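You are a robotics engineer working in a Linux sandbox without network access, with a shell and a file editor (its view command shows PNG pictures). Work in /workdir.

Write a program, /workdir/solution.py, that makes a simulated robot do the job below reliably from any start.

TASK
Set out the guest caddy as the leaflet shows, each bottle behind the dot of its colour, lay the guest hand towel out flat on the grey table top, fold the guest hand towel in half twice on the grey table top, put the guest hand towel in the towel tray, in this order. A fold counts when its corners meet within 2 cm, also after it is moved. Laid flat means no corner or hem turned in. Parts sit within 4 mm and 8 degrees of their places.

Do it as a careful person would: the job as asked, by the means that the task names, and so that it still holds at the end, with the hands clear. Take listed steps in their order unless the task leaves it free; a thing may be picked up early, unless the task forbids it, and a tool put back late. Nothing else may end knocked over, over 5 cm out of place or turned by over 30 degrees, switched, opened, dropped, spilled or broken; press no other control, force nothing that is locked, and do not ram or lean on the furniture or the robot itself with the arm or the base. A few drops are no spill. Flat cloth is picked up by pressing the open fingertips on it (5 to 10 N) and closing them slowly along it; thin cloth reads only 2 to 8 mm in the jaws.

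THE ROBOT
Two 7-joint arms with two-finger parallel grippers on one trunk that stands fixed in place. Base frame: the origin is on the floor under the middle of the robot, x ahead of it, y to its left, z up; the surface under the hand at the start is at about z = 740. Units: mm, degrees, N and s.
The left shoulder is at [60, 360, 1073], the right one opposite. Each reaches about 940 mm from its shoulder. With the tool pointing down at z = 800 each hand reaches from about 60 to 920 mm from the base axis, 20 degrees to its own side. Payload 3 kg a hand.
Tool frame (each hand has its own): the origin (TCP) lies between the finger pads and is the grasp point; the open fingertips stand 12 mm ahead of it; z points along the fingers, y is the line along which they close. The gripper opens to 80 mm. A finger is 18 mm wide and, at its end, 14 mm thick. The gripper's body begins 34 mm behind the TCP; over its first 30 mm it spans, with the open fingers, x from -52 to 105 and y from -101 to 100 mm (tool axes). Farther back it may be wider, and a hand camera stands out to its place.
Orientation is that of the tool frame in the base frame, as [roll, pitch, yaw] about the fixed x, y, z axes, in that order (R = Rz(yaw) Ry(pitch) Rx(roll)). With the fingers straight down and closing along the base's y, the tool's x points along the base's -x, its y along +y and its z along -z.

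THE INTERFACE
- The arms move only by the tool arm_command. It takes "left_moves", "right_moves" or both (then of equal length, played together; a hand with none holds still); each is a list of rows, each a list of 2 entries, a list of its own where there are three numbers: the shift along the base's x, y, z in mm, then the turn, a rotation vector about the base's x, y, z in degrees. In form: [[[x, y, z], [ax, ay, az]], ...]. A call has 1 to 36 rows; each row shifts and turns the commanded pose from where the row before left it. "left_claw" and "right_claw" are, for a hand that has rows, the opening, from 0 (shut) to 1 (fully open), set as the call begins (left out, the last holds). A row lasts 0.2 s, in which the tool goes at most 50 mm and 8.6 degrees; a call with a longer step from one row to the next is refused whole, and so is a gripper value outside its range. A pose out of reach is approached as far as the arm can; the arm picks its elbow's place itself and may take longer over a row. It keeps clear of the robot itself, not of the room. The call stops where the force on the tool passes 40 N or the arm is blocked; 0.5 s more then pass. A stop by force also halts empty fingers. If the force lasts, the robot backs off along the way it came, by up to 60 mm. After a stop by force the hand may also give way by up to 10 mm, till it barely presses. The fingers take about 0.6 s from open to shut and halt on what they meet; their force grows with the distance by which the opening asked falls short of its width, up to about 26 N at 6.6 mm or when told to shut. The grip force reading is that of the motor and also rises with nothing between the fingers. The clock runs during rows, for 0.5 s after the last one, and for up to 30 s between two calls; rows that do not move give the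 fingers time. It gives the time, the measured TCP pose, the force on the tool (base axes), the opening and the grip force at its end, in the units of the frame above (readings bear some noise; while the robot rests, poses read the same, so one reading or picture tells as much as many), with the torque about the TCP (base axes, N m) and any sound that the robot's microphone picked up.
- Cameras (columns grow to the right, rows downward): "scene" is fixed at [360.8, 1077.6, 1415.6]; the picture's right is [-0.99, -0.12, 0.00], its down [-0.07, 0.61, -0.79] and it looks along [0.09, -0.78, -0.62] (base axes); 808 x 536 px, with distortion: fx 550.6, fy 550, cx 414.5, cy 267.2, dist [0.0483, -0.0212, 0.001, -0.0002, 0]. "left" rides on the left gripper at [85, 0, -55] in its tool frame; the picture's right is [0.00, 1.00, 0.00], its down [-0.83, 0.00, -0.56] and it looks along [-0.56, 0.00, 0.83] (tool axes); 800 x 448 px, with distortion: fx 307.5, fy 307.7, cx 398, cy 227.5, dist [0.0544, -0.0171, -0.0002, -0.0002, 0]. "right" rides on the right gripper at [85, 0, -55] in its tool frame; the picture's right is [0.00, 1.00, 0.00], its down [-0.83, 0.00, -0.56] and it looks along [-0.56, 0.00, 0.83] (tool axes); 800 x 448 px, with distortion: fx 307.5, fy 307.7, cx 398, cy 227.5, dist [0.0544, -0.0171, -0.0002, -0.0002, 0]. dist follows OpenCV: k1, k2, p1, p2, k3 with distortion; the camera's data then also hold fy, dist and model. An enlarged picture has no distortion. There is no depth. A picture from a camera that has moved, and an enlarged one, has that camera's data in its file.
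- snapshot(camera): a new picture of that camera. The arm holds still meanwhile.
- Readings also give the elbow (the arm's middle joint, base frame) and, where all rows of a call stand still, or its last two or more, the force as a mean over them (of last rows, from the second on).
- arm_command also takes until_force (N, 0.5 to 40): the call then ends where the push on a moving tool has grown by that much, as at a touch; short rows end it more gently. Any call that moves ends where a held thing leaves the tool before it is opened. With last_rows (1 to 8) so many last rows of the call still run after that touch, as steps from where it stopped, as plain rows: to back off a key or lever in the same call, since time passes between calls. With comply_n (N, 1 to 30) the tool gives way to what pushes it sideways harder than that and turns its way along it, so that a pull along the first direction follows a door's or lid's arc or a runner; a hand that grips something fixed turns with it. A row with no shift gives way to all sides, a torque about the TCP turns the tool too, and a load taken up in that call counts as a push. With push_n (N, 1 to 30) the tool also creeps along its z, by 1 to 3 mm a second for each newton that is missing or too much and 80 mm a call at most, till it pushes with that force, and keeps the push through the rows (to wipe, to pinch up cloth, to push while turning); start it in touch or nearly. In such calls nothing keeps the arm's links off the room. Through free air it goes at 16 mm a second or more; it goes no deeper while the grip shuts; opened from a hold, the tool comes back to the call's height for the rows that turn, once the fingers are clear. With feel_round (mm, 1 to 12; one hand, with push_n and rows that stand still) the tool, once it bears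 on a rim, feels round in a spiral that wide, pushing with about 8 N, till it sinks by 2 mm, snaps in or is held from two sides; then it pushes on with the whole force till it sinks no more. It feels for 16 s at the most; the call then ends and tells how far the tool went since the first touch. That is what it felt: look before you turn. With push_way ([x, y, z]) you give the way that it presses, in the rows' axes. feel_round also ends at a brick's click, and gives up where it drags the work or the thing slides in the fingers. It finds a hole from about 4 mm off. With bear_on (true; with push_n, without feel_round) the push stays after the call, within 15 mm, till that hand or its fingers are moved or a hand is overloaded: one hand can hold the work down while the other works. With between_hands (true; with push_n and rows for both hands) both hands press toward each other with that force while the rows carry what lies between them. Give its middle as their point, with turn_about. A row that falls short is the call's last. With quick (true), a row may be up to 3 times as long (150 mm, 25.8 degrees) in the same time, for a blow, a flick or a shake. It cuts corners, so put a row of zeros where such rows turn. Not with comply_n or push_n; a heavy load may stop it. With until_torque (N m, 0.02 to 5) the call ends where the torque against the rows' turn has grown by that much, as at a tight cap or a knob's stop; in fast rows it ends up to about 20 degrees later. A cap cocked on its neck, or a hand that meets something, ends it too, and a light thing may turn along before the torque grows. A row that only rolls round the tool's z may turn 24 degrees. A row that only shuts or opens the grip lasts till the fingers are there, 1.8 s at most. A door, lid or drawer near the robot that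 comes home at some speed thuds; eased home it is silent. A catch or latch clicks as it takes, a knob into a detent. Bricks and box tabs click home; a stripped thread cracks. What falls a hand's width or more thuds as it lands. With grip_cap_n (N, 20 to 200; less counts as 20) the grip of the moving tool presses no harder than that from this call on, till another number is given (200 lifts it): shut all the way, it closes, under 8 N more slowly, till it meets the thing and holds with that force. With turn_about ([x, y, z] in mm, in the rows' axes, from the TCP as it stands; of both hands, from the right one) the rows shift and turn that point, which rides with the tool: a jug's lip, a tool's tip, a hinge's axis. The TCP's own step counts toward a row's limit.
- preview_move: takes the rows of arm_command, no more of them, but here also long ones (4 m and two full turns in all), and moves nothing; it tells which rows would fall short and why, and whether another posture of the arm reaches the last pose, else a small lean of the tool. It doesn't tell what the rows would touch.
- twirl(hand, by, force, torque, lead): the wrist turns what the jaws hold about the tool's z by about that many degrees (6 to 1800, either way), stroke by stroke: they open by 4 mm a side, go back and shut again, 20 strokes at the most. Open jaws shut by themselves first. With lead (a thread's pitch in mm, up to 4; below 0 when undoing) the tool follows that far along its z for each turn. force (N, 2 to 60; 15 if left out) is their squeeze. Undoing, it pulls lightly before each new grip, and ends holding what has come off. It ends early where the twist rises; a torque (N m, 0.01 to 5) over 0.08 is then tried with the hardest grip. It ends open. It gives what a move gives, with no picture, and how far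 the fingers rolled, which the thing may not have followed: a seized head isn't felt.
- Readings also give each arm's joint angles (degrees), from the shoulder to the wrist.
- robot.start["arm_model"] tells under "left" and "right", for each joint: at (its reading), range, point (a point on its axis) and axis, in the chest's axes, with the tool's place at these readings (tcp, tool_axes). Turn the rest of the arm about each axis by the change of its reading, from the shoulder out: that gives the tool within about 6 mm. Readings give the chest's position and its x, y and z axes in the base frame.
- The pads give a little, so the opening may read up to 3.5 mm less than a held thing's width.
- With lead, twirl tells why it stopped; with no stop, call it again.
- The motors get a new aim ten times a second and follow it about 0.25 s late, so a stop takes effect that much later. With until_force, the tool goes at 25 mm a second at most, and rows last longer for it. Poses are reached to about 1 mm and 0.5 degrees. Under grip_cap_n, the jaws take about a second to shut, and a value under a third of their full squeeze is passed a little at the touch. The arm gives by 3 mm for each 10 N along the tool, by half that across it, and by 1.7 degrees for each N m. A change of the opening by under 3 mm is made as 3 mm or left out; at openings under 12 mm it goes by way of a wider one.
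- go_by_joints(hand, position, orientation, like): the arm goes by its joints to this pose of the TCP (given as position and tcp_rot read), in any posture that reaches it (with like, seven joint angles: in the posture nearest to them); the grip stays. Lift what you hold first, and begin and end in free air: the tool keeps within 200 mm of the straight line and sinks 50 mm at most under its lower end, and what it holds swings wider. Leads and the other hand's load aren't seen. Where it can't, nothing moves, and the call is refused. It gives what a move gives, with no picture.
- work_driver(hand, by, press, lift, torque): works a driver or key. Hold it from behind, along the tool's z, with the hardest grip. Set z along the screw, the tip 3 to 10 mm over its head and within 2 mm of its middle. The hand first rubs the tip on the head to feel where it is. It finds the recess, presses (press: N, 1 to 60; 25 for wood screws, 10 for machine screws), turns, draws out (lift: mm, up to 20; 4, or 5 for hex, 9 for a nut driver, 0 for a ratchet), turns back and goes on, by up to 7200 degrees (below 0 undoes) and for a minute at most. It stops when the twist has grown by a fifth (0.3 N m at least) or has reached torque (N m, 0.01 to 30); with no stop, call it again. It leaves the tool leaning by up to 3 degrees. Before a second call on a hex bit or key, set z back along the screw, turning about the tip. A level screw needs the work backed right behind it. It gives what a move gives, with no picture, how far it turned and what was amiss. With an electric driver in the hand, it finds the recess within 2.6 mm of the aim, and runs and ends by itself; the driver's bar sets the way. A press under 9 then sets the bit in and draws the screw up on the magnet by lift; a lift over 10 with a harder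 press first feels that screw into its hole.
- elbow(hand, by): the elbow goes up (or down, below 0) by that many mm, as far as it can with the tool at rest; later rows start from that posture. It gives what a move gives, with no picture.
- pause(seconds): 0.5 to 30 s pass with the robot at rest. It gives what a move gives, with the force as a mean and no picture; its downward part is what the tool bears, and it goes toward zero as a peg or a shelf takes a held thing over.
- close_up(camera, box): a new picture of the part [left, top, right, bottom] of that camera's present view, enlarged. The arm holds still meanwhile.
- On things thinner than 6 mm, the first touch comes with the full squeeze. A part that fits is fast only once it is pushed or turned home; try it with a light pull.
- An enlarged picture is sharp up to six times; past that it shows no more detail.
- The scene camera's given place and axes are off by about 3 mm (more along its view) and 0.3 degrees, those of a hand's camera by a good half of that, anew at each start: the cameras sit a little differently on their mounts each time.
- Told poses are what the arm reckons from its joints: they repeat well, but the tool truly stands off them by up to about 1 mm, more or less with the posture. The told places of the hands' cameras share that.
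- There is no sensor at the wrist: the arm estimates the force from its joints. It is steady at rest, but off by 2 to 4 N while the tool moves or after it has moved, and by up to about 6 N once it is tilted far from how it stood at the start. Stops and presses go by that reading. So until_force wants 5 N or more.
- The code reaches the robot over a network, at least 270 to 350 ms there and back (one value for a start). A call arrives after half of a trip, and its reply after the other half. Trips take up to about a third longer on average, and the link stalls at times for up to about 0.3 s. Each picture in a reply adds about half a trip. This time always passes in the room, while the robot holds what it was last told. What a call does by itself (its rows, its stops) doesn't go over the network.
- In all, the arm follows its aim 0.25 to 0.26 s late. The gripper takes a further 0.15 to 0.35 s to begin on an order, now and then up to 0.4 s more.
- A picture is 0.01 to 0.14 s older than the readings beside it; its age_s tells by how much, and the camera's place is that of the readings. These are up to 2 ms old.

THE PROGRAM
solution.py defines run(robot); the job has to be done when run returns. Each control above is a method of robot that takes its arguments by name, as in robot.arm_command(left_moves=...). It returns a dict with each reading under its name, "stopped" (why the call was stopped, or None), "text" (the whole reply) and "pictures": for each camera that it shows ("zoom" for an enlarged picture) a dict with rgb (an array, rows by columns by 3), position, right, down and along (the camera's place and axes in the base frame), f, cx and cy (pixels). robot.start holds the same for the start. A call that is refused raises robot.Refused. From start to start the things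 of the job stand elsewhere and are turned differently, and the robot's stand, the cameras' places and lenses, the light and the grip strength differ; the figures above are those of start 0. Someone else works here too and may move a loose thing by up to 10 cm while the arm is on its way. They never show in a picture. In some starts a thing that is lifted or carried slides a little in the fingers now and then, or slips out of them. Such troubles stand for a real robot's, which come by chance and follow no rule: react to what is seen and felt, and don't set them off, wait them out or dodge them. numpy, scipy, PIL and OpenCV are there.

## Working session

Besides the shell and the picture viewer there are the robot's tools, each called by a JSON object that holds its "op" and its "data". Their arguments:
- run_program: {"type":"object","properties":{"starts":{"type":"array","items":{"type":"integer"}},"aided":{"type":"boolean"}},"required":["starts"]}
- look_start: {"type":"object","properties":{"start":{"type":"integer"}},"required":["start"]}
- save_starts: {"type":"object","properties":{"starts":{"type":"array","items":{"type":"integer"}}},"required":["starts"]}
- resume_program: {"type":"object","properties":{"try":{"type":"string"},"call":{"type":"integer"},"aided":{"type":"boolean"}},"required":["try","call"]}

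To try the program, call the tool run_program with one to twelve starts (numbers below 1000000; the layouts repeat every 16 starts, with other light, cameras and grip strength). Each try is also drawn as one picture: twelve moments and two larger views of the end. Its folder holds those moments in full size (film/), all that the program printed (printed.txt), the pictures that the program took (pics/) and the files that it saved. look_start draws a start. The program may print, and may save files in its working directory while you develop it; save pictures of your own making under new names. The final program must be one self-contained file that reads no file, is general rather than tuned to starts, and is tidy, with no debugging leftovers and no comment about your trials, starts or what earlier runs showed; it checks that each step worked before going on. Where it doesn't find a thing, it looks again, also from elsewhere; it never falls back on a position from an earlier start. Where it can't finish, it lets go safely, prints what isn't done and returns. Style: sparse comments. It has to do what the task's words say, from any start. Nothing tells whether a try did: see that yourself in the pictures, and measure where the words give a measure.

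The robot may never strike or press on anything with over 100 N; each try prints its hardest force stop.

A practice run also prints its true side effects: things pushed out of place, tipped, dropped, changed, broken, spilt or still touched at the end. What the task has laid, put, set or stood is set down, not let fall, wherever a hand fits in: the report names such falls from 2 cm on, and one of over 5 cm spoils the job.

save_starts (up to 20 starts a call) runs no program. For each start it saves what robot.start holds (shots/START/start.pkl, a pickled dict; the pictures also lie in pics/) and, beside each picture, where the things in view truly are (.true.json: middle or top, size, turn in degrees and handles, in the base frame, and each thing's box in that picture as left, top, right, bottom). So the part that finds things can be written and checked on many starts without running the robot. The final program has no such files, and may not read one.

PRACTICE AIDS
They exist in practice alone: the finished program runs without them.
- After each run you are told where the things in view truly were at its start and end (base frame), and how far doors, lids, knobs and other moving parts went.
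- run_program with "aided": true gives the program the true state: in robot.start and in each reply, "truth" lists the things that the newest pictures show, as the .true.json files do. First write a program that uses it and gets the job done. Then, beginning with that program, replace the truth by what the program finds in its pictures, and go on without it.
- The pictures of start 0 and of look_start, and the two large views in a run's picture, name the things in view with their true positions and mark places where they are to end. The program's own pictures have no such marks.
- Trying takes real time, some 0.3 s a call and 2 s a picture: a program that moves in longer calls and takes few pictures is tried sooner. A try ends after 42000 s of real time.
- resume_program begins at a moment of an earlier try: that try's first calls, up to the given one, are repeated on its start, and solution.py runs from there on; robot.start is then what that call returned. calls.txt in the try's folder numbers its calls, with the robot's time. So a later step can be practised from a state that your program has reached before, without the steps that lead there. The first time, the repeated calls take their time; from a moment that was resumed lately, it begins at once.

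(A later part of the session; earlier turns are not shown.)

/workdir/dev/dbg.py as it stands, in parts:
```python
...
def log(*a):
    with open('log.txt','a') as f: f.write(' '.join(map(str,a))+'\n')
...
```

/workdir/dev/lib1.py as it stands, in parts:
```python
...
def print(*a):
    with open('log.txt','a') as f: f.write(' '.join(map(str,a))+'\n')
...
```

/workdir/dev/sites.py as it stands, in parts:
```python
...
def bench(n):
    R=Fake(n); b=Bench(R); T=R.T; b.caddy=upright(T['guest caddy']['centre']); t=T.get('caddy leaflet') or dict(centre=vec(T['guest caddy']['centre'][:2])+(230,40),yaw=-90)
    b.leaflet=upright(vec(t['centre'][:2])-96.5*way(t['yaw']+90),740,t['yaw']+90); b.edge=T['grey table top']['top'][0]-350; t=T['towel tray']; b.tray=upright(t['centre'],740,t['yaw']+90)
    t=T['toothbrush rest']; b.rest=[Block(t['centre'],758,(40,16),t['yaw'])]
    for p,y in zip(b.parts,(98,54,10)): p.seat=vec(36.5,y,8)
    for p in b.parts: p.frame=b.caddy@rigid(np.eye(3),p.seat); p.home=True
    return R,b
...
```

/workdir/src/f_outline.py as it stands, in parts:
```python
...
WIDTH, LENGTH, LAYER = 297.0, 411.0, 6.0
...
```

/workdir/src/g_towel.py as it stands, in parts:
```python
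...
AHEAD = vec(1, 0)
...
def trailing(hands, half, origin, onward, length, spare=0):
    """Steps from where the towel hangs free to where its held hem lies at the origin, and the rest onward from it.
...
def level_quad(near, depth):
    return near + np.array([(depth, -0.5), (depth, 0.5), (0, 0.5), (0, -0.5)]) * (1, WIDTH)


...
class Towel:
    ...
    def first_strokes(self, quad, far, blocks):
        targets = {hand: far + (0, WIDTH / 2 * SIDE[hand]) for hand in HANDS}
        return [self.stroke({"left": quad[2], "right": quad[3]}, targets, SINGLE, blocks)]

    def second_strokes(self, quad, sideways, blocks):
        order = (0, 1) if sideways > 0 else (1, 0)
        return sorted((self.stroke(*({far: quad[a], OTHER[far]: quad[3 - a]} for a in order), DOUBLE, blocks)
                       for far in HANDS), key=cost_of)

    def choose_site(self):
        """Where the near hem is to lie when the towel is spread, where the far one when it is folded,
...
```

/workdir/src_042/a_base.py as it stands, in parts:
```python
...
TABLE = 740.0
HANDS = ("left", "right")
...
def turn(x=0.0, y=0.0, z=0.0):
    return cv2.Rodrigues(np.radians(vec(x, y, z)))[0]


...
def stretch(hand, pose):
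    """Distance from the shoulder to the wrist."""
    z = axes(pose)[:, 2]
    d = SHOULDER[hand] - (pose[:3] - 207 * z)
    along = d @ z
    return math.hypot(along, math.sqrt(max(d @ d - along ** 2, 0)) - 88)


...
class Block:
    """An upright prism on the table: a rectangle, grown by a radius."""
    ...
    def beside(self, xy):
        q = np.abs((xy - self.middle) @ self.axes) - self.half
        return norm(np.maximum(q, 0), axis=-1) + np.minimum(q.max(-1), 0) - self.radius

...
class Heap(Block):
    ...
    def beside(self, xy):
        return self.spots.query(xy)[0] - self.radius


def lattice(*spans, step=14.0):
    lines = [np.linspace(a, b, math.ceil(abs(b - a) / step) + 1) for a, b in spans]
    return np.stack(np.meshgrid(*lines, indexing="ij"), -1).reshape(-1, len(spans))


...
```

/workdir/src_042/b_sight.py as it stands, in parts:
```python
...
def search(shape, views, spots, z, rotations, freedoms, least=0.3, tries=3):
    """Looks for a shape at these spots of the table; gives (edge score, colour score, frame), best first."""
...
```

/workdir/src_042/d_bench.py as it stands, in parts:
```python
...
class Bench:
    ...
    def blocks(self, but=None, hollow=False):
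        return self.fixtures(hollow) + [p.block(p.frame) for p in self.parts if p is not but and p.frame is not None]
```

```bash
cd /workdir; grep -hE "ERR1 1|INSP" runs/043_start*/log.txt | sed -E 's/^[0-9]+ //; s/, /,/g' | cut -c1-140; echo; grep -nE "choose_site|SHORT|STOP|taut|put_down|L2/1" runs/043_start227/log.txt | head -24 | cut -c1-330; grep -nE "choose_site|L4/" runs/043_start236/log.txt | cut -c1-200
```

```text
266.6 ERR1 1 [-4,10,3] [-4,16,18]
331.4 INSP table [7,20] [[-3,11,7],[-7,16,14],[-7,-1,30]] 17 [204,160,206,144] low [-4,15] [3,2]
360.3 INSP table [5,21] [[-3,10,7],[-7,16,13],[-7,-4,28]] 20 [205,158,209,146]
115.3 ERR1 1 [1,9,10] [-3,14,17]
185.7 INSP table [8,24] [[2,10,8],[-7,24,14],[-6,3,32]] 25 [210,164,208,147] low [-1,20] [2,5]
214.6 INSP table [2,18] [[1,9,8],[-9,23,13],[-1,5,22]] 25 [210,162,207,148]
264.4 INSP tray [-7,23] [[-1,7,14],[-9,22,20],[7,-3,22]] 29 [211,163,205,153]
293.9 INSP tray [-3,21] [[-1,7,14],[-8,21,20],[2,-1,25]] 24 [211,161,204,155]
565.9 ERR1 1 [-5,9,1] [4,16,17]
478.6 ERR1 1 [-6,5,14] [16,19,4]
544.4 INSP table [15,19] [[-3,6,9],[11,1,12],[-6,-10,27]] 20 [208,150,211,149] low [7,7] [2,-1]
201.0 ERR1 1 [-6,12,6] [4,19,11]
269.2 INSP table [12,17] [[-6,12,9],[-11,17,31],[-12,4,30]] 20 [207,159,209,147] low [4,14] [-6,5]
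274.3 INSP table [11,17] [[-6,12,9],[-11,17,31],[-12,4,30]] 20 [206,159,208,145]
279.6 INSP table [11,18] [[-6,12,9],[-11,17,31],[-12,4,30]] 20 [207,159,209,146]
284.7 INSP table [12,18] [[-6,12,9],[-11,17,31],[-12,4,30]] 20 [207,159,208,146]
548.5 ERR1 1 [-3,11,7] [7,15,15]
158.7 ERR1 1 [-6,12,4] [9,12,4]
224.4 INSP table [7,21] [[-5,11,7],[-1,22,13],[-5,3,25]] 22 [208,162,203,145] low [-2,20] [1,4]
253.3 INSP table [3,23] [[-6,10,7],[-2,20,13],[-3,0,26]] 20 [208,163,207,145]
381.0 ERR1 1 [-4,7,3] [1,13,11]
487.0 ERR1 1 [-3,11,3] [7,15,5]
550.3 INSP table [5,24] [[-3,10,6],[-2,16,12],[-5,-5,31]] 21 [207,162,206,146] low [-4,16] [4,0]
337.2 ERR1 1 [-14,8,1] [8,16,5]
395.8 INSP table [9,18] [[-15,9,9],[-5,10,16],[-9,-7,23]] 17 [204,155,206,146] low [-3,12] [2,1]
422.8 INSP table [5,24] [[-15,8,9],[-5,9,16],[-4,-15,28]] 25 [208,155,206,147]
240.7 ERR1 1 [0,10,4] [-3,11,6]
313.5 INSP table [7,24] [[1,10,8],[-9,21,18],[-5,1,28]] 23 [207,164,211,143] low [-1,19] [2,5]
342.7 INSP table [1,27] [[0,10,8],[-10,20,17],[1,-5,20]] 27 [205,163,207,149]
474.7 INSP table [-3,33] [[-12,24,47],[-24,30,46],[-1,12,68]] 38 [204,146,215,142]
354.4 ERR1 1 [-7,7,7] [6,9,4]
473.8 ERR1 1 [-10,14,7] [0,11,6]
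547.2 INSP table [11,21] [[-11,14,8],[-15,26,15],[-16,7,30]] 30 [209,162,206,149] low [2,22] [-8,6]
136.9 ERR1 1 [-2,10,10] [-8,18,19]
207.2 INSP table [8,22] [[-2,10,7],[-10,22,13],[-8,3,26]] 24 [209,164,206,145] low [-1,20] [0,3]
234.3 INSP table [2,23] [[-1,10,8],[-8,19,12],[-3,-2,22]] 22 [209,159,209,147]
357.2 ERR1 1 [-1,10,7] [2,13,17]
426.5 INSP table [7,21] [[-1,10,8],[-2,19,14],[-5,2,31]] 19 [208,159,206,147] low [-3,13] [2,7]
454.0 INSP table [2,19] [[-1,10,8],[-1,19,13],[-2,0,21]] 19 [208,159,208,149]
506.1 INSP tray [16,16] [[6,7,13],[4,18,18],[-10,5,28]] 19 [208,157,201,152]
534.6 INSP tray [4,16] [[6,7,13],[4,18,18],[2,2,28]] 18 [208,157,209,154]
113.1 ERR1 1 [0,6,7] [-4,13,15]
182.9 INSP table [5,20] [[1,6,9],[-7,13,13],[-3,-6,27]] 19 [206,156,207,146] low [-4,14] [5,-1]
210.1 INSP table [3,21] [[0,6,9],[-9,13,13],[-2,-7,28]] 21 [206,156,209,148]
328.5 ERR1 1 [-6,12,3] [2,19,12]
392.6 INSP table [9,15] [[-6,12,7],[-2,6,14],[-9,-2,31]] 14 [208,152,203,146] low [1,14] [-2,0]
445.4 INSP tray [8,14] [[-17,12,14],[0,0,17],[-9,-2,28]] 21 [216,152,201,151]

1:8 11.0 choose_site -> None  [418.9 225.5] [618.9 185.5] 1 edge 287 cpu2
6:  STOP 23 55.0 stopped in row 12 (left hand): the force on the tool changed by as much as was asked; the commanded pose now lies on the row's line, as far along as the tool go
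7:23 55.0 draw_taut 110.00 -> 127.32   
18:67 155.3 pinch -> True  L2/1 d48 gap[13.4, 4.6] [([8.1, 8.7], 2), ([9.1, 9.6], 2)] pitch[0, 6] at[[598, 81], [596, 325]] 
21:81 191.5 pinch -> True  L2/1 d48 gap[8.8, 4.8] [([8.8, 11.0], 1), ([9.6, 11.8], 2)] pitch[6, 6] at[[590, 75], [589, 309]] 
24:96 229.8 pinch -> True  L2/1 d48 gap[7.4, 4.4] [([9.2, 13.6], 2), ([9.3, 13.2], 4)] pitch[6, 6] at[[580, 82], [583, 308]] 
27:112 269.6 pinch -> True  L2/1 d48 gap[4.2, 4.4] [([9.2, 14.9], 3), ([9.2, 15.2], 2)] pitch[6, 6] at[[570, 88], [570, 301]] 
29:  STOP 114 274.3 stopped in row 4 (right hand): the force on the tool changed by as much as was asked; the commanded pose now lies on the row's line, as far along as the tool go
30:114 274.3 draw_taut 110.00 -> 110.00   
31:  SHORT 115 278.3 right hand out of reach, approached as far as the arm can row 13 (row 13: the arm is stretched; short by 13.0 mm and 1.0 degrees)
32:  SHORT 117 280.5 right hand out of reach, approached as far as the arm can row 1 (row 1: the arm is stretched; short by 13.0 mm and 1.0 degrees)
33:  STOP 119 283.9 stopped in row 4 (left hand): the held thing left the tool; the commanded pose is now the measured one
34:124 308.5 put_down -> False   
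39:131 316.8 choose_site -> None  [402.9 217.5] [602.9 177.5] 1 edge 287 
40:  SHORT 133 329.0 right hand out of reach, approached as far as the arm can row 13 (row 13: the arm is stretched; short by 6.0 mm and 0.0 degrees)
42:  SHORT 136 332.1 right hand out of reach, approached as far as the arm can row 1 (row 1: the arm is stretched; short by 37.0 mm and 1.0 degrees)
50:144 346.7 choose_site -> None  [402.9 217.5] [602.9 177.5] 1 edge 287 
55:155 377.0 choose_site -> None  [402.9 217.5] [602.9 177.5] 1 edge 287 
60:166 405.2 choose_site -> None  [402.9 217.5] [602.9 177.5] 1 edge 287 
65:177 431.9 choose_site -> None  [402.9 217.5] [602.9 177.5] 1 edge 287 
70:188 458.9 choose_site -> None  [402.9 217.5] [602.9 177.5] 1 edge 287 cpu2
75:199 486.7 choose_site -> None  [402.9 217.5] [602.9 177.5] 1 edge 287 
80:210 514.2 choose_site -> None  [402.9 217.5] [602.9 177.5] 1 edge 287 
85:221 540.1 choose_site -> None  [402.9 217.5] [602.9 177.5] 1 edge 287 
1:8 10.7 choose_site -> None  [371.7 177.5] [611.7 177.5] 1 edge 288 cpu3
38:145 331.3 pinch -> True  L4/1 d44 gap[5.7] [([17.0, 18.0], 2)] pitch[0] at[[580, 311]] 
45:163 360.9 pinch -> True  L4/2 d60 gap[18.1] [([17.1, 14.1], 2)] pitch[0] at[[548, 329]] 
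49:176 382.4 pinch -> True  L4/2 d60 gap[20.8] [([17.3, 15.5], 1)] pitch[0] at[[565, 280]] 
53:189 405.0 pinch -> True  L4/2 d60 gap[16.5] [([16.9, 17.3], 2)] pitch[0] at[[576, 233]] 
57:202 432.3 pinch -> True  L4/2 d60 gap[16.2] [([16.4, 18.4], 4)] pitch[0] at[[566, 204]] 
61:215 462.0 pinch -> True  L4/2 d60 gap[16.2] [([16.9, 21.1], 2)] pitch[0] at[[568, 186]] 
69:230 493.8 pinch -> True  L4/1 d44 gap[6.5] [([40.1, 41.3], 6)] pitch[0] at[[601, 155]] 
```

View /workdir/runs/043_start236/film.png

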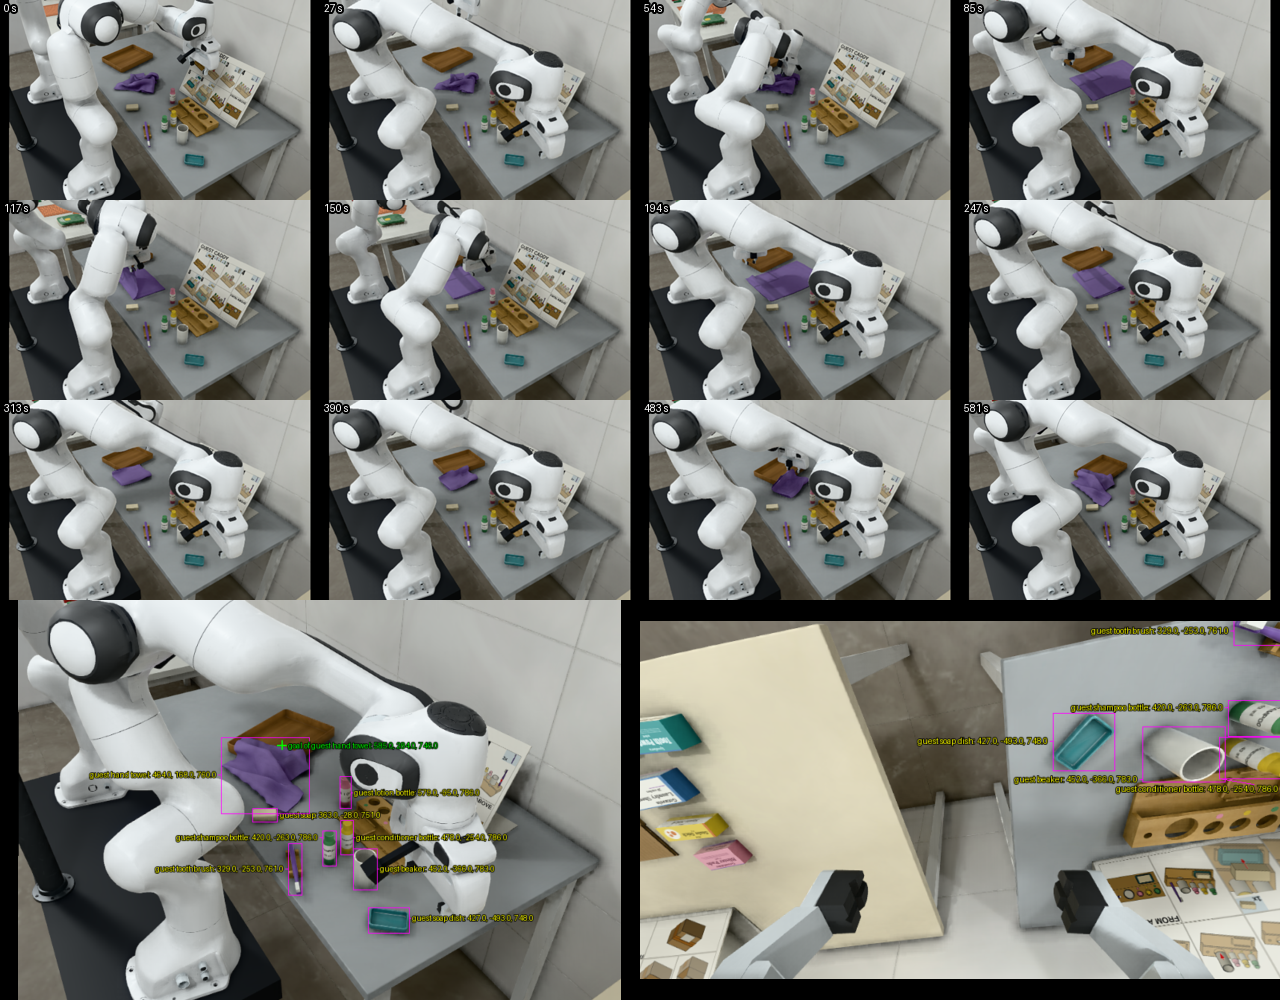

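```bash
cd /workdir; sed -n 112,128p runs/043_start227/calls.txt; sed -n '/def park/,/^$/p' src/d_bench.py; sed -n '/^class Arms/,$p' src/a_base.py; grep -n -A14 "^1[0-9]* 381.0 ERR1" runs/043_start234/log.txt | cut -c1-260;  grep -A12 " 354.4 ERR1" runs/043_start238/log.txt | cut -c1-260; grep choose_site runs/043_start23[48]/log.txt
```

```text
112 269.6 s arm_command
113 272.7 s arm_command
114 274.3 s arm_command
115 278.3 s arm_command
116 279.4 s arm_command
117 280.5 s arm_command
118 281.6 s arm_command
119 283.9 s arm_command
120 289.7 s arm_command
121 297.2 s go_by_joints
122 304.3 s arm_command
123 306.4 s arm_command
124 308.5 s arm_command
125 312.3 s arm_command
126 312.7 s snapshot
127 314.0 s arm_command
128 314.4 s snapshot
    def park(self, hand):
        pose = self.arms.pose(hand)
        if norm((pose - PARKED[hand])[:3]) > 30:
            aside = eased({hand: moved(pose, (0, 150 * SIDE[hand]))})[hand]
            if norm((pose - self.arms.pose(OTHER[hand]))[:2]) < 240 and not crowding(aside, 80, self.blocks()):
                self.arms.move(hand, aside)
            if self.arms.travel(hand, PARKED[hand], 980, gap=80) and abs(self.arms.now[hand + "_joint angles"][2]) > 18:
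                self.arms.by_joints(hand, PARKED[hand], like=UPRIGHT_ARM)

class Arms:
    def __init__(self, robot):
        self.robot, self.now = robot, robot.start

    def frame(self, hand):
        rotation = Rotation.from_euler("xyz", self.now[hand + "_tcp_rot"], degrees=True)
        return rigid(rotation.as_matrix(), self.now[hand + "_position"])

    def pose(self, hand):
        return pose_of(hand, self.frame(hand))

    def gap(self, hand):
        return self.now[hand + "_finger_gap"]

    def rows(self, paths, step, swing):
        """Rows that take each hand through its list of poses, all hands in time."""
        paths = {hand: [self.pose(hand), *path] for hand, path in paths.items()}
        rows = {hand: [] for hand in paths}
        for legs in zip(*[zip(path, path[1:]) for path in paths.values()]):
            count = max(math.ceil(max(norm((b - a)[:3]) / step, (abs(b[3] - a[3]) + norm((b - a)[4:])) / swing, 1))
                        for a, b in legs)
            for hand, (a, b) in zip(paths, legs):
                poses = np.linspace(a, b, count + 1)
                for p, q in zip(poses, poses[1:]):
                    spin = Rotation.from_matrix(axes(q) @ axes(p).T).as_rotvec(degrees=True)
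                    rows[hand].append([(q - p)[:3].tolist(), spin.tolist()])
        return rows

    def command(self, rows, gap=None, **options):
        for hand, moves in rows.items():
            options[hand + "_moves"] = moves
            if gap is not None:
                options[hand + "_claw"] = min(gap, 80) / 80
        self.now = self.robot.arm_command(**options)
        return not self.now["stopped"]

    def hold(self, hands, rows=1, gap=None, **options):
        return self.command({hand: [STILL] * rows for hand in hands}, gap, **options)

    def follow(self, paths, step=48.0, gap=None, **options):
        """True if the hands went all the way."""
        rows = self.rows(paths, step, 8.4)
        for i in range(0, max(map(len, rows.values())), 36):
            if not self.command({hand: moves[i:i + 36] for hand, moves in rows.items()}, gap, **options):
                return False
        if self.lag(paths) > 2.5 and not options:
            self.hold(paths)
        return self.lag(paths) < 8

    def lag(self, paths):
        return max(norm((self.pose(hand) - path[-1])[:3]) for hand, path in paths.items())

    def move(self, hand, *poses, **options):
        return self.follow({hand: poses}, **options)

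    def settle(self, hand, pose):
        for _ in range(3):
            error = self.pose(hand) - pose
            if norm(error[:3]) < 0.4 and norm(error[3:]) < 0.4:
                break
            self.move(hand, pose, pose)

    def route(self, hand, start, goal, height):
        """Up, round the shoulder at no less than that height, and down."""
        first, last = start.copy(), goal.copy()
        first[2], last[2] = max(start[2], height), max(goal[2], height)
        shoulder = SHOULDER[hand][:2]
        path = []
        for share in np.linspace(0, 1, math.ceil(norm((last - first)[:2]) / 140) + 1)[1:]:
            pose = first + share * (last - first)
            radius = np.interp(share, (0, 1), [norm(p[:2] - shoulder) for p in (first, last)])
            angle = np.interp(share, (0, 1), [azimuth(hand, p) for p in (first, last)])
            pose[:2] = shoulder + radius * way(angle)
            path.append(pose)
        return [first] * bool(first[2] > start[2] + 1) + path + [goal] * bool(last[2] > goal[2] or not path)

    def travel(self, hand, goal, height=890.0, **options):
        if self.move(hand, *self.route(hand, self.pose(hand), goal, height), **options):
            return True
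        return not self.now["stopped"] and min(self.pose(hand)[2], goal[2]) >= height and self.by_joints(hand, goal)

    def by_joints(self, hand, goal, **options):
        turns = Rotation.from_matrix(axes(goal)).as_euler("xyz", degrees=True)
        try:
            self.now = self.robot.go_by_joints(hand=hand, position=goal[:3].tolist(), orientation=turns.tolist(), **options)
        except self.robot.Refused:
            return False
        return self.lag({hand: [goal]}) < 8

    def routes(self, goals, height):
        paths = {hand: self.route(hand, self.pose(hand), goal, height) for hand, goal in goals.items()}
        return {hand: path + path[-1:] * (max(map(len, paths.values())) - len(path)) for hand, path in paths.items()}

    def can_follow(self, paths):
        rows = self.rows(paths, 400, 60)
        try:
            reply = self.robot.preview_move(**{hand + "_moves": moves for hand, moves in rows.items()})
        except self.robot.Refused:
            return False
        return "every row is in reach" in reply["text"]


50:176 381.0 ERR1 1 [-4, 7, 3] [1, 13, 11]
51-179 390.1 look a0.51 [210, 305, 203, 302] [[608, -97, 758], [614, 195, 746], [618, 188, 743], [607, -110, 747]] 0.53 759.0
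52-181 392.0 look a0.51 [210, 306, 206, 302] [[608, -97, 758], [614, 195, 746], [618, 188, 743], [607, -110, 747]] 0.53 759.0
53-183 393.7 look a0.51 [209, 306, 206, 302] [[608, -97, 758], [614, 195, 746], [618, 188, 743], [607, -110, 747]] 0.53 759.0
54-185 395.3 look a0.51 [211, 306, 204, 302] [[608, -97, 758], [614, 195, 746], [618, 188, 743], [607, -110, 747]] 0.53 759.0
55-187 397.0 look a0.51 [210, 306, 205, 302] [[608, -97, 758], [614, 195, 746], [618, 188, 743], [607, -110, 747]] 0.53 759.0
56-188 397.0 choose_site -> None  [446.3  53.2] [646.3  53.2] 1 edge 386 cpu2
57-   hems --:2.9 31:4.5 --:5.4 --:5.9
58-197 419.6 pinch -> True  L2/1 d48 gap[3.5, 4.8] [([8.4, 8.6], 3), ([8.3, 8.8], 3)] pitch[0, 6] at[[590, -75], [598, 180]] 
59-   lay sure
60-  STOP 199 425.5 stopped in row 10 (left hand): the force on the tool changed by as much as was asked; the commanded pose now lies on the row's line, as far along as the tool go
61-199 425.5 draw_taut 118.96 -> 130.95   
62-206 448.6 look a1.00 [419, 299, 414, 295] [[470, -91, 743], [464, 200, 750], [877, 214, 743], [884, -85, 752]] 1.0 752.0
63-206 448.6 is_flat -> True   
64-217 470.1 pinch -> True  L1/1 d34 gap[3.8, 4.5] [([3.4, 0.8], 5), ([3.9, 1.5], 5)] pitch[0, 0] at[[476, 189], [484, -77]] 
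154 354.4 ERR1 1 [-7, 7, 7] [6, 9, 4]
157 365.8 look a0.50 [208, 302, 207, 303] [[649, 370, 743], [631, 76, 743], [637, 85, 747], [642, 377, 750]] 0.51 758.0
159 367.4 look a0.50 [207, 302, 207, 303] [[649, 370, 743], [631, 76, 743], [637, 85, 747], [642, 377, 750]] 0.51 758.0
161 369.1 look a0.50 [207, 301, 207, 303] [[649, 370, 743], [631, 76, 743], [637, 85, 747], [642, 377, 750]] 0.51 758.0
163 370.8 look a0.50 [208, 302, 209, 303] [[649, 370, 743], [631, 76, 743], [637, 85, 747], [642, 377, 750]] 0.51 758.0
165 372.4 look a0.50 [208, 301, 208, 303] [[649, 370, 743], [631, 76, 743], [637, 85, 747], [642, 377, 750]] 0.51 758.0
166 372.4 choose_site -> None  [343.9 234.8] [623.9 234.8] 1 edge 236 
   hems --:3.4 --:5.5 23:6.3 --:6.4
175 396.6 pinch -> True  L2/1 d48 gap[5.4, 5.0] [([9.1, 10.0], 2), ([8.3, 8.9], 4)] pitch[6, 0] at[[620, 106], [630, 358]] 
   lay sure
  STOP 177 402.6 stopped in row 9 (left hand): the force on the tool changed by as much as was asked; the commanded pose now lies on the row's line, as far along as the tool got
177 402.6 draw_taut 117.26 -> 127.94   
185 431.6 look a1.00 [413, 295, 409, 298] [[767, 378, 744], [765, 83, 743], [355, 88, 751], [359, 381, 753]] 0.99 755.0
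runs/043_start234/log.txt:8 10.2 choose_site -> None  [422.3  45.2] [622.3  45.2] 1 edge 386 cpu3
runs/043_start234/log.txt:188 397.0 choose_site -> None  [446.3  53.2] [646.3  53.2] 1 edge 386 cpu2
runs/043_start238/log.txt:10 13.8 choose_site -> None  [367.9 234.8] [647.9 234.8] 1 edge 236 cpu2
runs/043_start238/log.txt:166 372.4 choose_site -> None  [343.9 234.8] [623.9 234.8] 1 edge 236 
```

View /workdir/runs/043_start227/film.png

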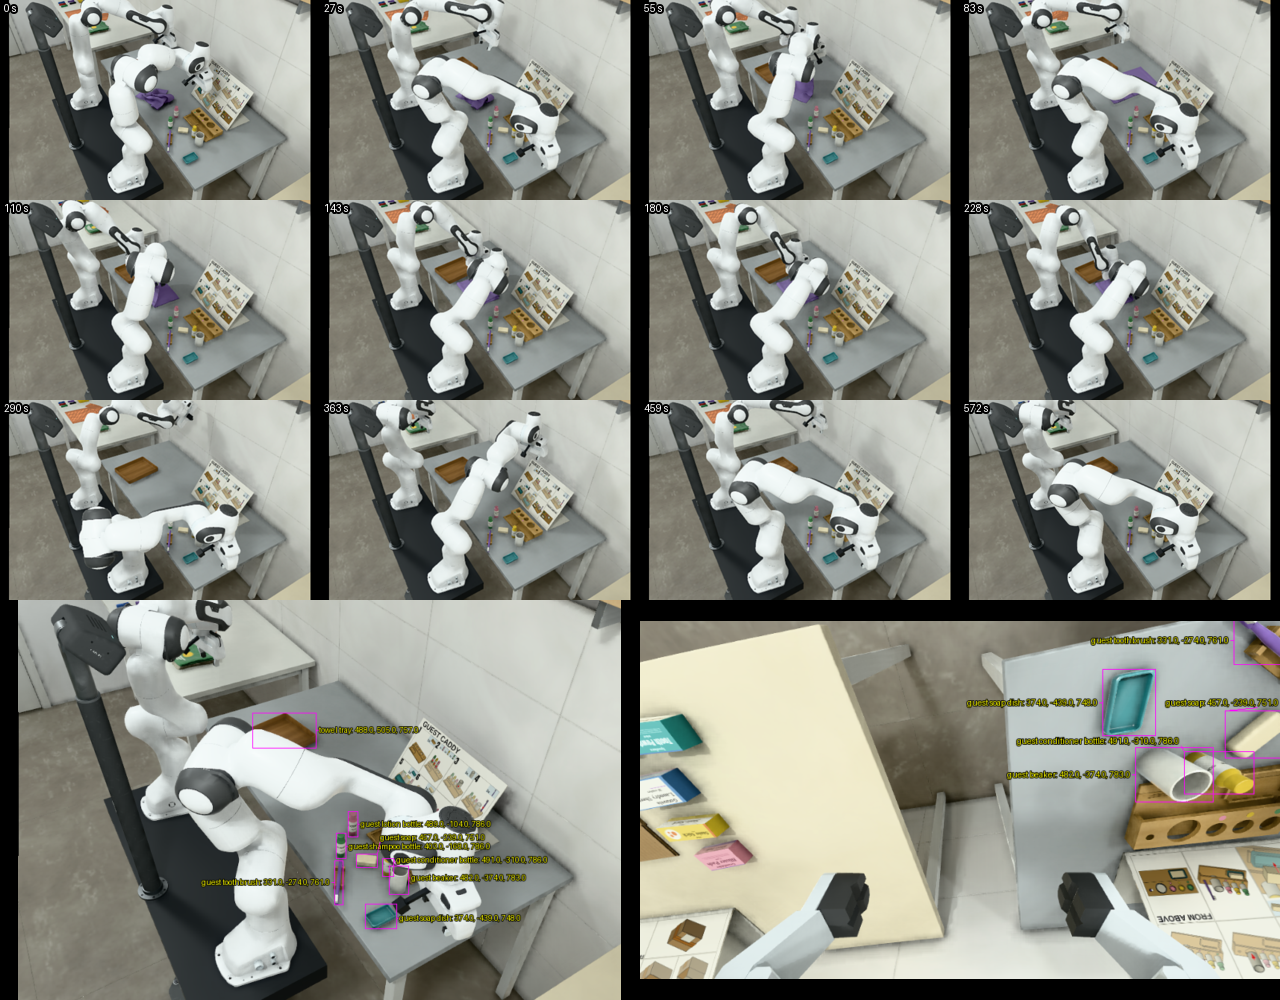

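```bash
cd /workdir; python - <<'E'
import re,glob,ast
import numpy as np
for f in sorted(glob.glob('runs/043_start*/log.txt')):
    out=[]
    for l in open(f):
        if 'choose_site' in l: near=float(re.search(r'\[ ?([\d.]+)',l).group(1))
        if 'pinch ->' in l: kind=re.search(r'L\d/\d',l).group(0)
        if re.search('look a(0.9[5-9]|1.0)',l):
            C=np.array(ast.literal_eval(re.search(r'(\[\[.*\]\])',l).group(1))); out.append((kind,int(np.sort(C[:,0])[:2].mean()-near)))
    print(f[14:17],out)
E
sed -n '/^def stretch/,/^def crowding/p' src/a_base.py; sed -n '/^def crowding/,/^class/p' src/*.py | head -30; sed -n '/def blocks/,/^$/p' src/d_bench.py; sed -n 176,188p runs/043_start234/calls.txt; sed -n 154,167p runs/043_start238/calls.txt; grep -n "PREVIEW" dev/dbg.py dev/c3.py
```

```text
225 [('L1/1', -7), ('L1/1', 0), ('L2/1', 4), ('L2/1', -30), ('L2/1', -7)]
226 [('L1/1', 0), ('L2/1', 19), ('L2/1', 15)]
227 [('L1/1', 1)]
230 [('L1/1', -7), ('L2/1', 9), ('L2/1', -14), ('L2/1', 1)]
231 [('L1/1', -4), ('L1/1', -23), ('L2/1', -20), ('L2/1', -32)]
233 [('L1/1', -28)]
234 [('L1/1', -4), ('L2/1', 18), ('L2/1', 20)]
235 [('L1/1', -28), ('L1/1', -17), ('L1/1', 11)]
236 [('L1/1', 11), ('L2/1', -7)]
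238 [('L1/1', 7), ('L2/1', 0), ('L2/1', 10), ('L2/1', 13)]
240 [('L1/1', 16), ('L2/1', 19)]
241 [('L1/1', 1), ('L2/1', 17)]
def stretch(hand, pose):
    """Distance from the shoulder to the wrist."""
    z = axes(pose)[:, 2]
    d = SHOULDER[hand] - (pose[:3] - 207 * z)
    along = d @ z
    return math.hypot(along, math.sqrt(max(d @ d - along ** 2, 0)) - 88)


def strain(hand, pose):
    """0 for an easy pose, more toward the arm's limits, infinite beyond them."""
    length = stretch(hand, pose)
    twist = abs(pose[3] - azimuth(hand, pose) + 45 * SIDE[hand])
    if not 222 < length < 686 or twist > 155:
        return math.inf
    return 0.5 * max(0, 270 - length, length - 640) + 0.3 * max(0, twist - 110) + 2 * max(0, twist - 147)


# ---------------------------------------------------------------- obstacles

class Block:
    """An upright prism on the table: a rectangle, grown by a radius."""

    def __init__(self, middle, top, half=(0, 0), yaw=0.0, radius=0.0):
        self.middle, self.top, self.half, self.radius = vec(middle[:2]), top, vec(half), radius
        self.axes = turn(z=yaw)[:2, :2]

    def beside(self, xy):
        q = np.abs((xy - self.middle) @ self.axes) - self.half
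        return norm(np.maximum(q, 0), axis=-1) + np.minimum(q.max(-1), 0) - self.radius

    def distance(self, points, far=40.0):
        points = points[points[:, 2] < self.top + far]
        if not len(points):
            return far
        side, above = self.beside(points[:, :2]), points[:, 2] - self.top
        outside = np.hypot(np.maximum(side, 0), np.maximum(above, 0))
        return (outside + np.minimum(np.maximum(side, above), 0)).min()


class Heap(Block):
    """Discs round these spots."""

    def __init__(self, spots, top, radius):
        super().__init__((0, 0), top, radius=radius)
        self.spots = cKDTree(spots)

    def beside(self, xy):
        return self.spots.query(xy)[0] - self.radius


def lattice(*spans, step=14.0):
    lines = [np.linspace(a, b, math.ceil(abs(b - a) / step) + 1) for a, b in spans]
    return np.stack(np.meshgrid(*lines, indexing="ij"), -1).reshape(-1, len(spans))


PALM = np.vstack([
    lattice((-20, 20), (-101, 101), (-34, -34)),
    lattice((-24, 24), (-101, 101), (-60, -60), step=24),
    lattice((-32, 32), (-101, 101), (-95, -95), step=32),
    lattice((-52, -28), (-35, 35), (-85, -45), step=24),
    lattice((45, 106), (-21, 21), (-80, -40), step=21),
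    *[at_height(r * way(np.arange(0, 360, 30)), z) for r, z in ((50, -105), (55, -150), (62, -200), (62, -250))],
])


def fingers(gap):
    one = np.vstack([lattice((-9, 9), (gap / 2, gap / 2 + thick), (z, z), step=9)
                     for z, thick in ((12, 14), (-5, 15), (-18, 21), (-30, 26))])
    return np.vstack([one, one * (1, -1, 1)])


def crowding(pose, gap, blocks, gripped=(), room=12.0):
def crowding(pose, gap, blocks, gripped=(), room=12.0):
    """0 where the hand has room, more as it nears things, infinite where it would touch."""
    frame = frame_of(pose)
    palm, tips = carry(frame, PALM), carry(frame, fingers(gap))
    if palm[:, 2].min() < TABLE + 4 or tips[:, 2].min() < TABLE + 0.5:
        return math.inf
    whole = np.vstack([palm, tips])
    gaps = np.array([b.distance(whole) for b in blocks] + [b.distance(palm) + 6 for b in gripped] + [room])
    return math.inf if gaps.min() < 0.5 else float(np.sum(np.maximum(room - gaps, 0) ** 2) * 40 / room ** 2)


# ---------------------------------------------------------------- arms

class Arms:
    def blocks(self, but=None, hollow=False):
        return self.fixtures(hollow) + [p.block(p.frame) for p in self.parts if p is not but and p.frame is not None]

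176 381.9 s snapshot
177 386.4 s arm_command
178 390.1 s arm_command
179 390.4 s snapshot
180 392.0 s arm_command
181 392.3 s snapshot
182 393.7 s arm_command
183 394.0 s snapshot
184 395.3 s arm_command
185 395.7 s snapshot
186 397.0 s arm_command
187 397.3 s snapshot
188 400.3 s preview_move
154 355.3 s snapshot
155 361.8 s arm_command
156 365.8 s arm_command
157 366.1 s snapshot
158 367.4 s arm_command
159 367.8 s snapshot
160 369.1 s arm_command
161 369.4 s snapshot
162 370.8 s arm_command
163 371.1 s snapshot
164 372.4 s arm_command
165 372.8 s snapshot
166 375.3 s preview_move
167 375.7 s preview_move
dev/dbg.py:23:                if 'every row is' not in r['text']: log('  PREVIEW',s.n,r['text'][:260])
```

```bash
cd /workdir/dev; sed -n '/def fixtures/,/^$/p' ../src/d_bench.py; cat > st2.py <<'E'
import glob
exec(''.join(open(f).read() for f in sorted(glob.glob('/workdir/src/*.py'))))
T=Towel.__new__(Towel)
def test(quad,tray,loose):
    tb=[Block(tray[:2],TABLE+35,(110,145),tray[2])]
    for name,b in (('none',[]),('tray',tb),('loose',loose),('all',tb+loose)):
        print(name,[(round(s.cost,1),s.pitches) for s in T.second_strokes(np.array(quad,float),1,b)])
test([(610,-112),(620,197),(412,198),(400,-104)],(710,374,-68),[Block((558,-152),756,(45,25),177),Block((462,-221),832,radius=16)])
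test([(640,74),(651,379),(444,386),(430,84)],(449,557,-61),[Block((438,-33),832,radius=16),Block((352,-14),756,(45,25),-147)])
E
python st2.py
```

```text
    def fixtures(self, hollow):
        """Blocks for the things that are to stay where they are; of a hollow tray, for its walls."""
        yaw = heading(self.caddy[:, 0])
        blocks = [Block(carry(self.caddy, (x, y, 0)), TABLE + top, half, yaw) for x, y, top, half in (
            (0, 0, CADDY_FLOOR, (67, 125)), (32, 0, CADDY_PLATE, (35, 125)), (*DISH_SEAT, 14, (30, 47)))]
        front = self.caddy @ upright((95, 0), 0) if self.leaflet is None else self.leaflet
        blocks += [Block(carry(front, (97 + 12 * k, 0, 0)), TABLE + min(265, 24 * (k + 1) / LEAFLET_LEAN),
                         (97 - 12 * k, 340 if self.leaflet is None else 210), heading(front[:, 0])) for k in range(6)]
        if self.tray is not None:
            pieces = ([(141 * side, 0, (0, 106), 3) for side in (1, -1)] + [(0, 106 * side, (141, 0), 3) for side in (1, -1)]
                      if hollow else [(0, 0, (131, 96), 14)])
            blocks += [Block(carry(self.tray, (x, y, 0)), TABLE + 35, half, heading(self.tray[:, 0]), radius)
                       for x, y, half, radius in pieces]
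        return blocks + self.rest

none [(np.float64(14.3), {'left': 6, 'right': 24}), (np.float64(27.7), {'left': 24, 'right': 6})]
tray [(np.float64(14.3), {'left': 6, 'right': 24}), (np.float64(27.7), {'left': 24, 'right': 6})]
loose [(inf, None), (inf, None)]
all [(inf, None), (inf, None)]
none [(inf, None), (inf, None)]
tray [(inf, None), (inf, None)]
loose [(inf, None), (inf, None)]
all [(inf, None), (inf, None)]
```

```bash
cd /workdir/dev; cat sites.py; sed -n 1,60p faketowel.py
```

```text
__name__='x'; exec(open('/workdir/dev/fake.py').read())
import time
def bench(n):
    R=Fake(n); b=Bench(R); T=R.T; b.caddy=upright(T['guest caddy']['centre']); t=T.get('caddy leaflet') or dict(centre=vec(T['guest caddy']['centre'][:2])+(230,40),yaw=-90)
    b.leaflet=upright(vec(t['centre'][:2])-96.5*way(t['yaw']+90),740,t['yaw']+90); b.edge=T['grey table top']['top'][0]-350; t=T['towel tray']; b.tray=upright(t['centre'],740,t['yaw']+90)
    t=T['toothbrush rest']; b.rest=[Block(t['centre'],758,(40,16),t['yaw'])]
    for p,y in zip(b.parts,(98,54,10)): p.seat=vec(36.5,y,8)
    for p in b.parts: p.frame=b.caddy@rigid(np.eye(3),p.seat); p.home=True
    return R,b
if sys.argv[0].endswith('sites.py'):
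  for n in range(16):
    R,b=bench(n); T=Towel(b); t0=time.time(); T.choose_site(); bl=b.blocks()
    rim=lattice((0,LENGTH),(-WIDTH/2,WIDTH/2),step=8); clear=min(x.beside(rim+T.near).min() for x in bl)
    s1=T.first_strokes(level_quad(T.near,411),T.far,bl)[0]; s2=T.second_strokes(level_quad(T.far-(207,0),207),T.sideways,bl)[0]
    print(n,'edge',b.edge,T.near,T.far,'clear',round(clear),'| f1',round(s1.cost,0),s1.pitches and list(s1.pitches.values()),'| f2',round(s2.cost,0),s2.pitches and list(s2.pitches.values()),'far',max(HANDS,key=lambda h:s2.starts[h][0]),'dir',np.sign(s2.targets['left']-s2.starts['left'])[1],round(time.time()-t0,1))
# smoke test of a towel experiment: python dev/faketowel.py exp.py layouts...
exec(open('/workdir/dev/sites.py').read())
exp=sys.argv[1]
for f in('dbg.py','c3.py'): exec(open('/workdir/dev/'+f).read())
def log(*a):
    if a[0]=='CRASH' or a[0]=='BAD' or VERB: print(*a)
VERB='-v' in sys.argv
for e in exp.split(','): exec(compile(open('/workdir/dev/'+e).read(),e,'exec'))
_Bench=Bench; _follow=Arms.follow
def follow(s,paths,*a,**k):
    for h,ps in paths.items():
        ps=[s.pose(h)]+list(ps)
        for a0,b0 in zip(ps,ps[1:]):
            bad=[p for p in np.linspace(a0,b0,5)[1:] if strain(h,p)==math.inf or crowding(p,50,B.blocks())==math.inf and p[2]>775]
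            if bad: log('BAD',[f.name for f in traceback.extract_stack()[-6:-1] if f.name!='g'][-3:],h,bad[0],round(stretch(h,bad[0])),round(bad[0][3]-azimuth(h,bad[0])+45*SIDE[h])); break
    return _follow(s,paths,*a,**k)
import traceback; Arms.follow=follow
def after(name,fn,before=False):
    f=getattr(Towel,name)
    def g(s,*a,**k):
        if before: fn(s,*a)
        r=f(s,*a,**k)
        if not before: fn(s,*a)
        return r
    setattr(Towel,name,g)
def setp(p): R.poly=np.array(p,float)
after('lay',lambda s,*a:setp(level_quad(s.near,411)))
def pulled(s,st,p,*a):
    if p.layers==1: setp(level_quad(s.far-(207,0),207))
after('take_hem',pulled)
def half(s,st,p,*a):
    if p.layers==4: setp(level_quad(s.far-(207,0),207))
    if p.layers==2: d=s.sideways; q=level_quad(s.far-(207,0),207); q[q[:,1]*d<s.far[1]*d,1]=s.far[1]; setp(q)
after('turn_over',half)
def snapshot(s,camera,f=Fake.snapshot):
    r=f(s,camera); p=r['pictures'][camera]; v=View(p); im=np.full((448,800,3),150,np.uint8)
    pts=np.vstack([np.linspace(a,b,30) for a,b in zip(s.poly,np.roll(s.poly,-1,0))]); cv2.fillPoly(im,[np.int32(v.pixels(at_height(pts,746)).clip(-3000,3000))],(125,90,150))
    p['rgb']=np.uint8(im*B.eyes.tint[camera]); c=at_height(np.resize(s.poly,(4,2)),743).tolist()
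    SPY.truth['guest hand towel']=dict(own_corners=c,lies_open=1,top_z=750); return r
Fake.snapshot=snapshot
for n in [int(a) for a in sys.argv[2:] if a.isdigit()]:
    Bench=_Bench; R,B=bench(n); R.parts=[]; t=R.T['guest hand towel']; C=np.array(t['own_corners'],float)[:,:2]; a=heading(C[3]-t['centre'][:2]); R.poly=C[3]+np.array([(0,0),(-165,150),(-285,20),(-270,-30),(-190,-50),(-218,-120),(-150,-125),(-60,-50)])@turn(z=a)[:2,:2].T
    def Bench(robot): B.arms.robot=robot; B.get_bearings=lambda:None; return B
    print('layout',n); run(R); print('  t',round(R.t))
```

```bash
cd /workdir/dev; cat > sites2.py <<'E'
import sys
exec(open('/workdir/dev/sites.py').read())
rng=np.random.default_rng(0)
for n in map(int,sys.argv[1:]):
    R,b=bench(n); T=Towel(b); T.choose_site(); bl=b.blocks()
    rim=lattice((0,LENGTH),(-WIDTH/2,WIDTH/2),step=8); clear=min(x.beside(rim+T.near).min() for x in bl)
    def jig(q,dx,dy,a,grow=0):
        m=q.mean(0); return m+((q-m)*(1,1+grow/297))@turn(z=a)[:2,:2].T+(dx,dy)
    f1=sum(T.first_strokes(jig(level_quad(T.near,411),rng.normal(-5,16),rng.normal(0,10),rng.normal(0,2.5)),T.far,bl)[0].cost==math.inf for _ in range(14))
    f2=sum(T.second_strokes(jig(level_quad(T.far-(207,0),207),rng.normal(-4,10),rng.normal(0,8),rng.normal(0,2),8),T.sideways,bl)[0].cost==math.inf for _ in range(14))
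    s2=T.second_strokes(level_quad(T.far-(207,0),207),T.sideways,bl)[0]
    top=trailing(HANDS,110,T.near+(10,0),AHEAD,LENGTH)[0]
    print(n,'edge',b.edge,T.near,T.far,T.sideways,'clear',round(clear),'inf1',f1,'inf2',f2,'cost2',round(s2.cost),'stretch',[round(stretch(h,p)) for h,p in top.items()],'tray gap',round(min(bl[-2].beside(level_quad(T.far-(207,0),207)[1:3].mean(0)+lattice((-100,100),(10,10))))),flush=True)
E
(timeout 560 python sites2.py 0 1 2 3 4 5 6 7 > /tmp/a.txt & timeout 560 python sites2.py 8 9 10 11 12 13 14 15 > /tmp/b.txt; wait); cat /tmp/a.txt /tmp/b.txt
```

```text
0 edge 288.0 [364. 286.] [564. 246.] 1 clear 39 inf1 0 inf2 0 cost2 27 stretch [638, 707] tray gap 456
1 edge 388.0 [424.  14.] [624.  14.] 1 clear 45 inf1 0 inf2 0 cost2 19 stretch [641, 641] tray gap 425
2 edge 338.0 [374. -10.] [574. -10.] 1 clear 47 inf1 0 inf2 0 cost2 9 stretch [634, 640] tray gap 401
3 edge 288.0 [404. 218.] [604. 178.] 1 clear 14 inf1 3 inf2 0 cost2 14 stretch [635, 705] tray gap 488
4 edge 388.0 [424.  46.] [624.  46.] 1 clear 43 inf1 0 inf2 0 cost2 16 stretch [639, 651] tray gap 457
5 edge 388.0 [ 400. -226.] [ 600. -226.] -1 clear 14 inf1 0 inf2 1 cost2 30 stretch [705, 631] tray gap 386
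6 edge 388.0 [416.  22.] [616. -18.] 1 clear 23 inf1 0 inf2 0 cost2 10 stretch [637, 639] tray gap 393
7 edge 338.0 [358.  58.] [558.  58.] 1 clear 12 inf1 0 inf2 0 cost2 10 stretch [639, 636] tray gap 370
8 edge 338.0 [350.  16.] [550.  16.] 1 clear -13 inf1 0 inf2 0 cost2 9 stretch [643, 639] tray gap 379
9 edge 338.0 [366.  38.] [566.  38.] 1 clear 24 inf1 0 inf2 0 cost2 9 stretch [638, 636] tray gap 449
10 edge 388.0 [424.  -2.] [624.  -2.] 1 clear 34 inf1 0 inf2 0 cost2 14 stretch [640, 639] tray gap 409
11 edge 338.0 [382. -44.] [582. -44.] 1 clear 38 inf1 0 inf2 0 cost2 10 stretch [642, 639] tray gap 416
12 edge 288.0 [364. 178.] [564. 138.] 1 clear 10 inf1 0 inf2 0 cost2 12 stretch [640, 651] tray gap 448
13 edge 188.0 [216.  34.] [456.  74.] 1 clear 4 inf1 1 inf2 0 cost2 15 stretch [632, 638] tray gap 384
14 edge 238.0 [370. 236.] [570. 196.] 1 clear 11 inf1 1 inf2 0 cost2 32 stretch [643, 685] tray gap 456
15 edge 338.0 [366.  40.] [566.  40.] 1 clear 16 inf1 0 inf2 0 cost2 9 stretch [637, 637] tray gap 401
```

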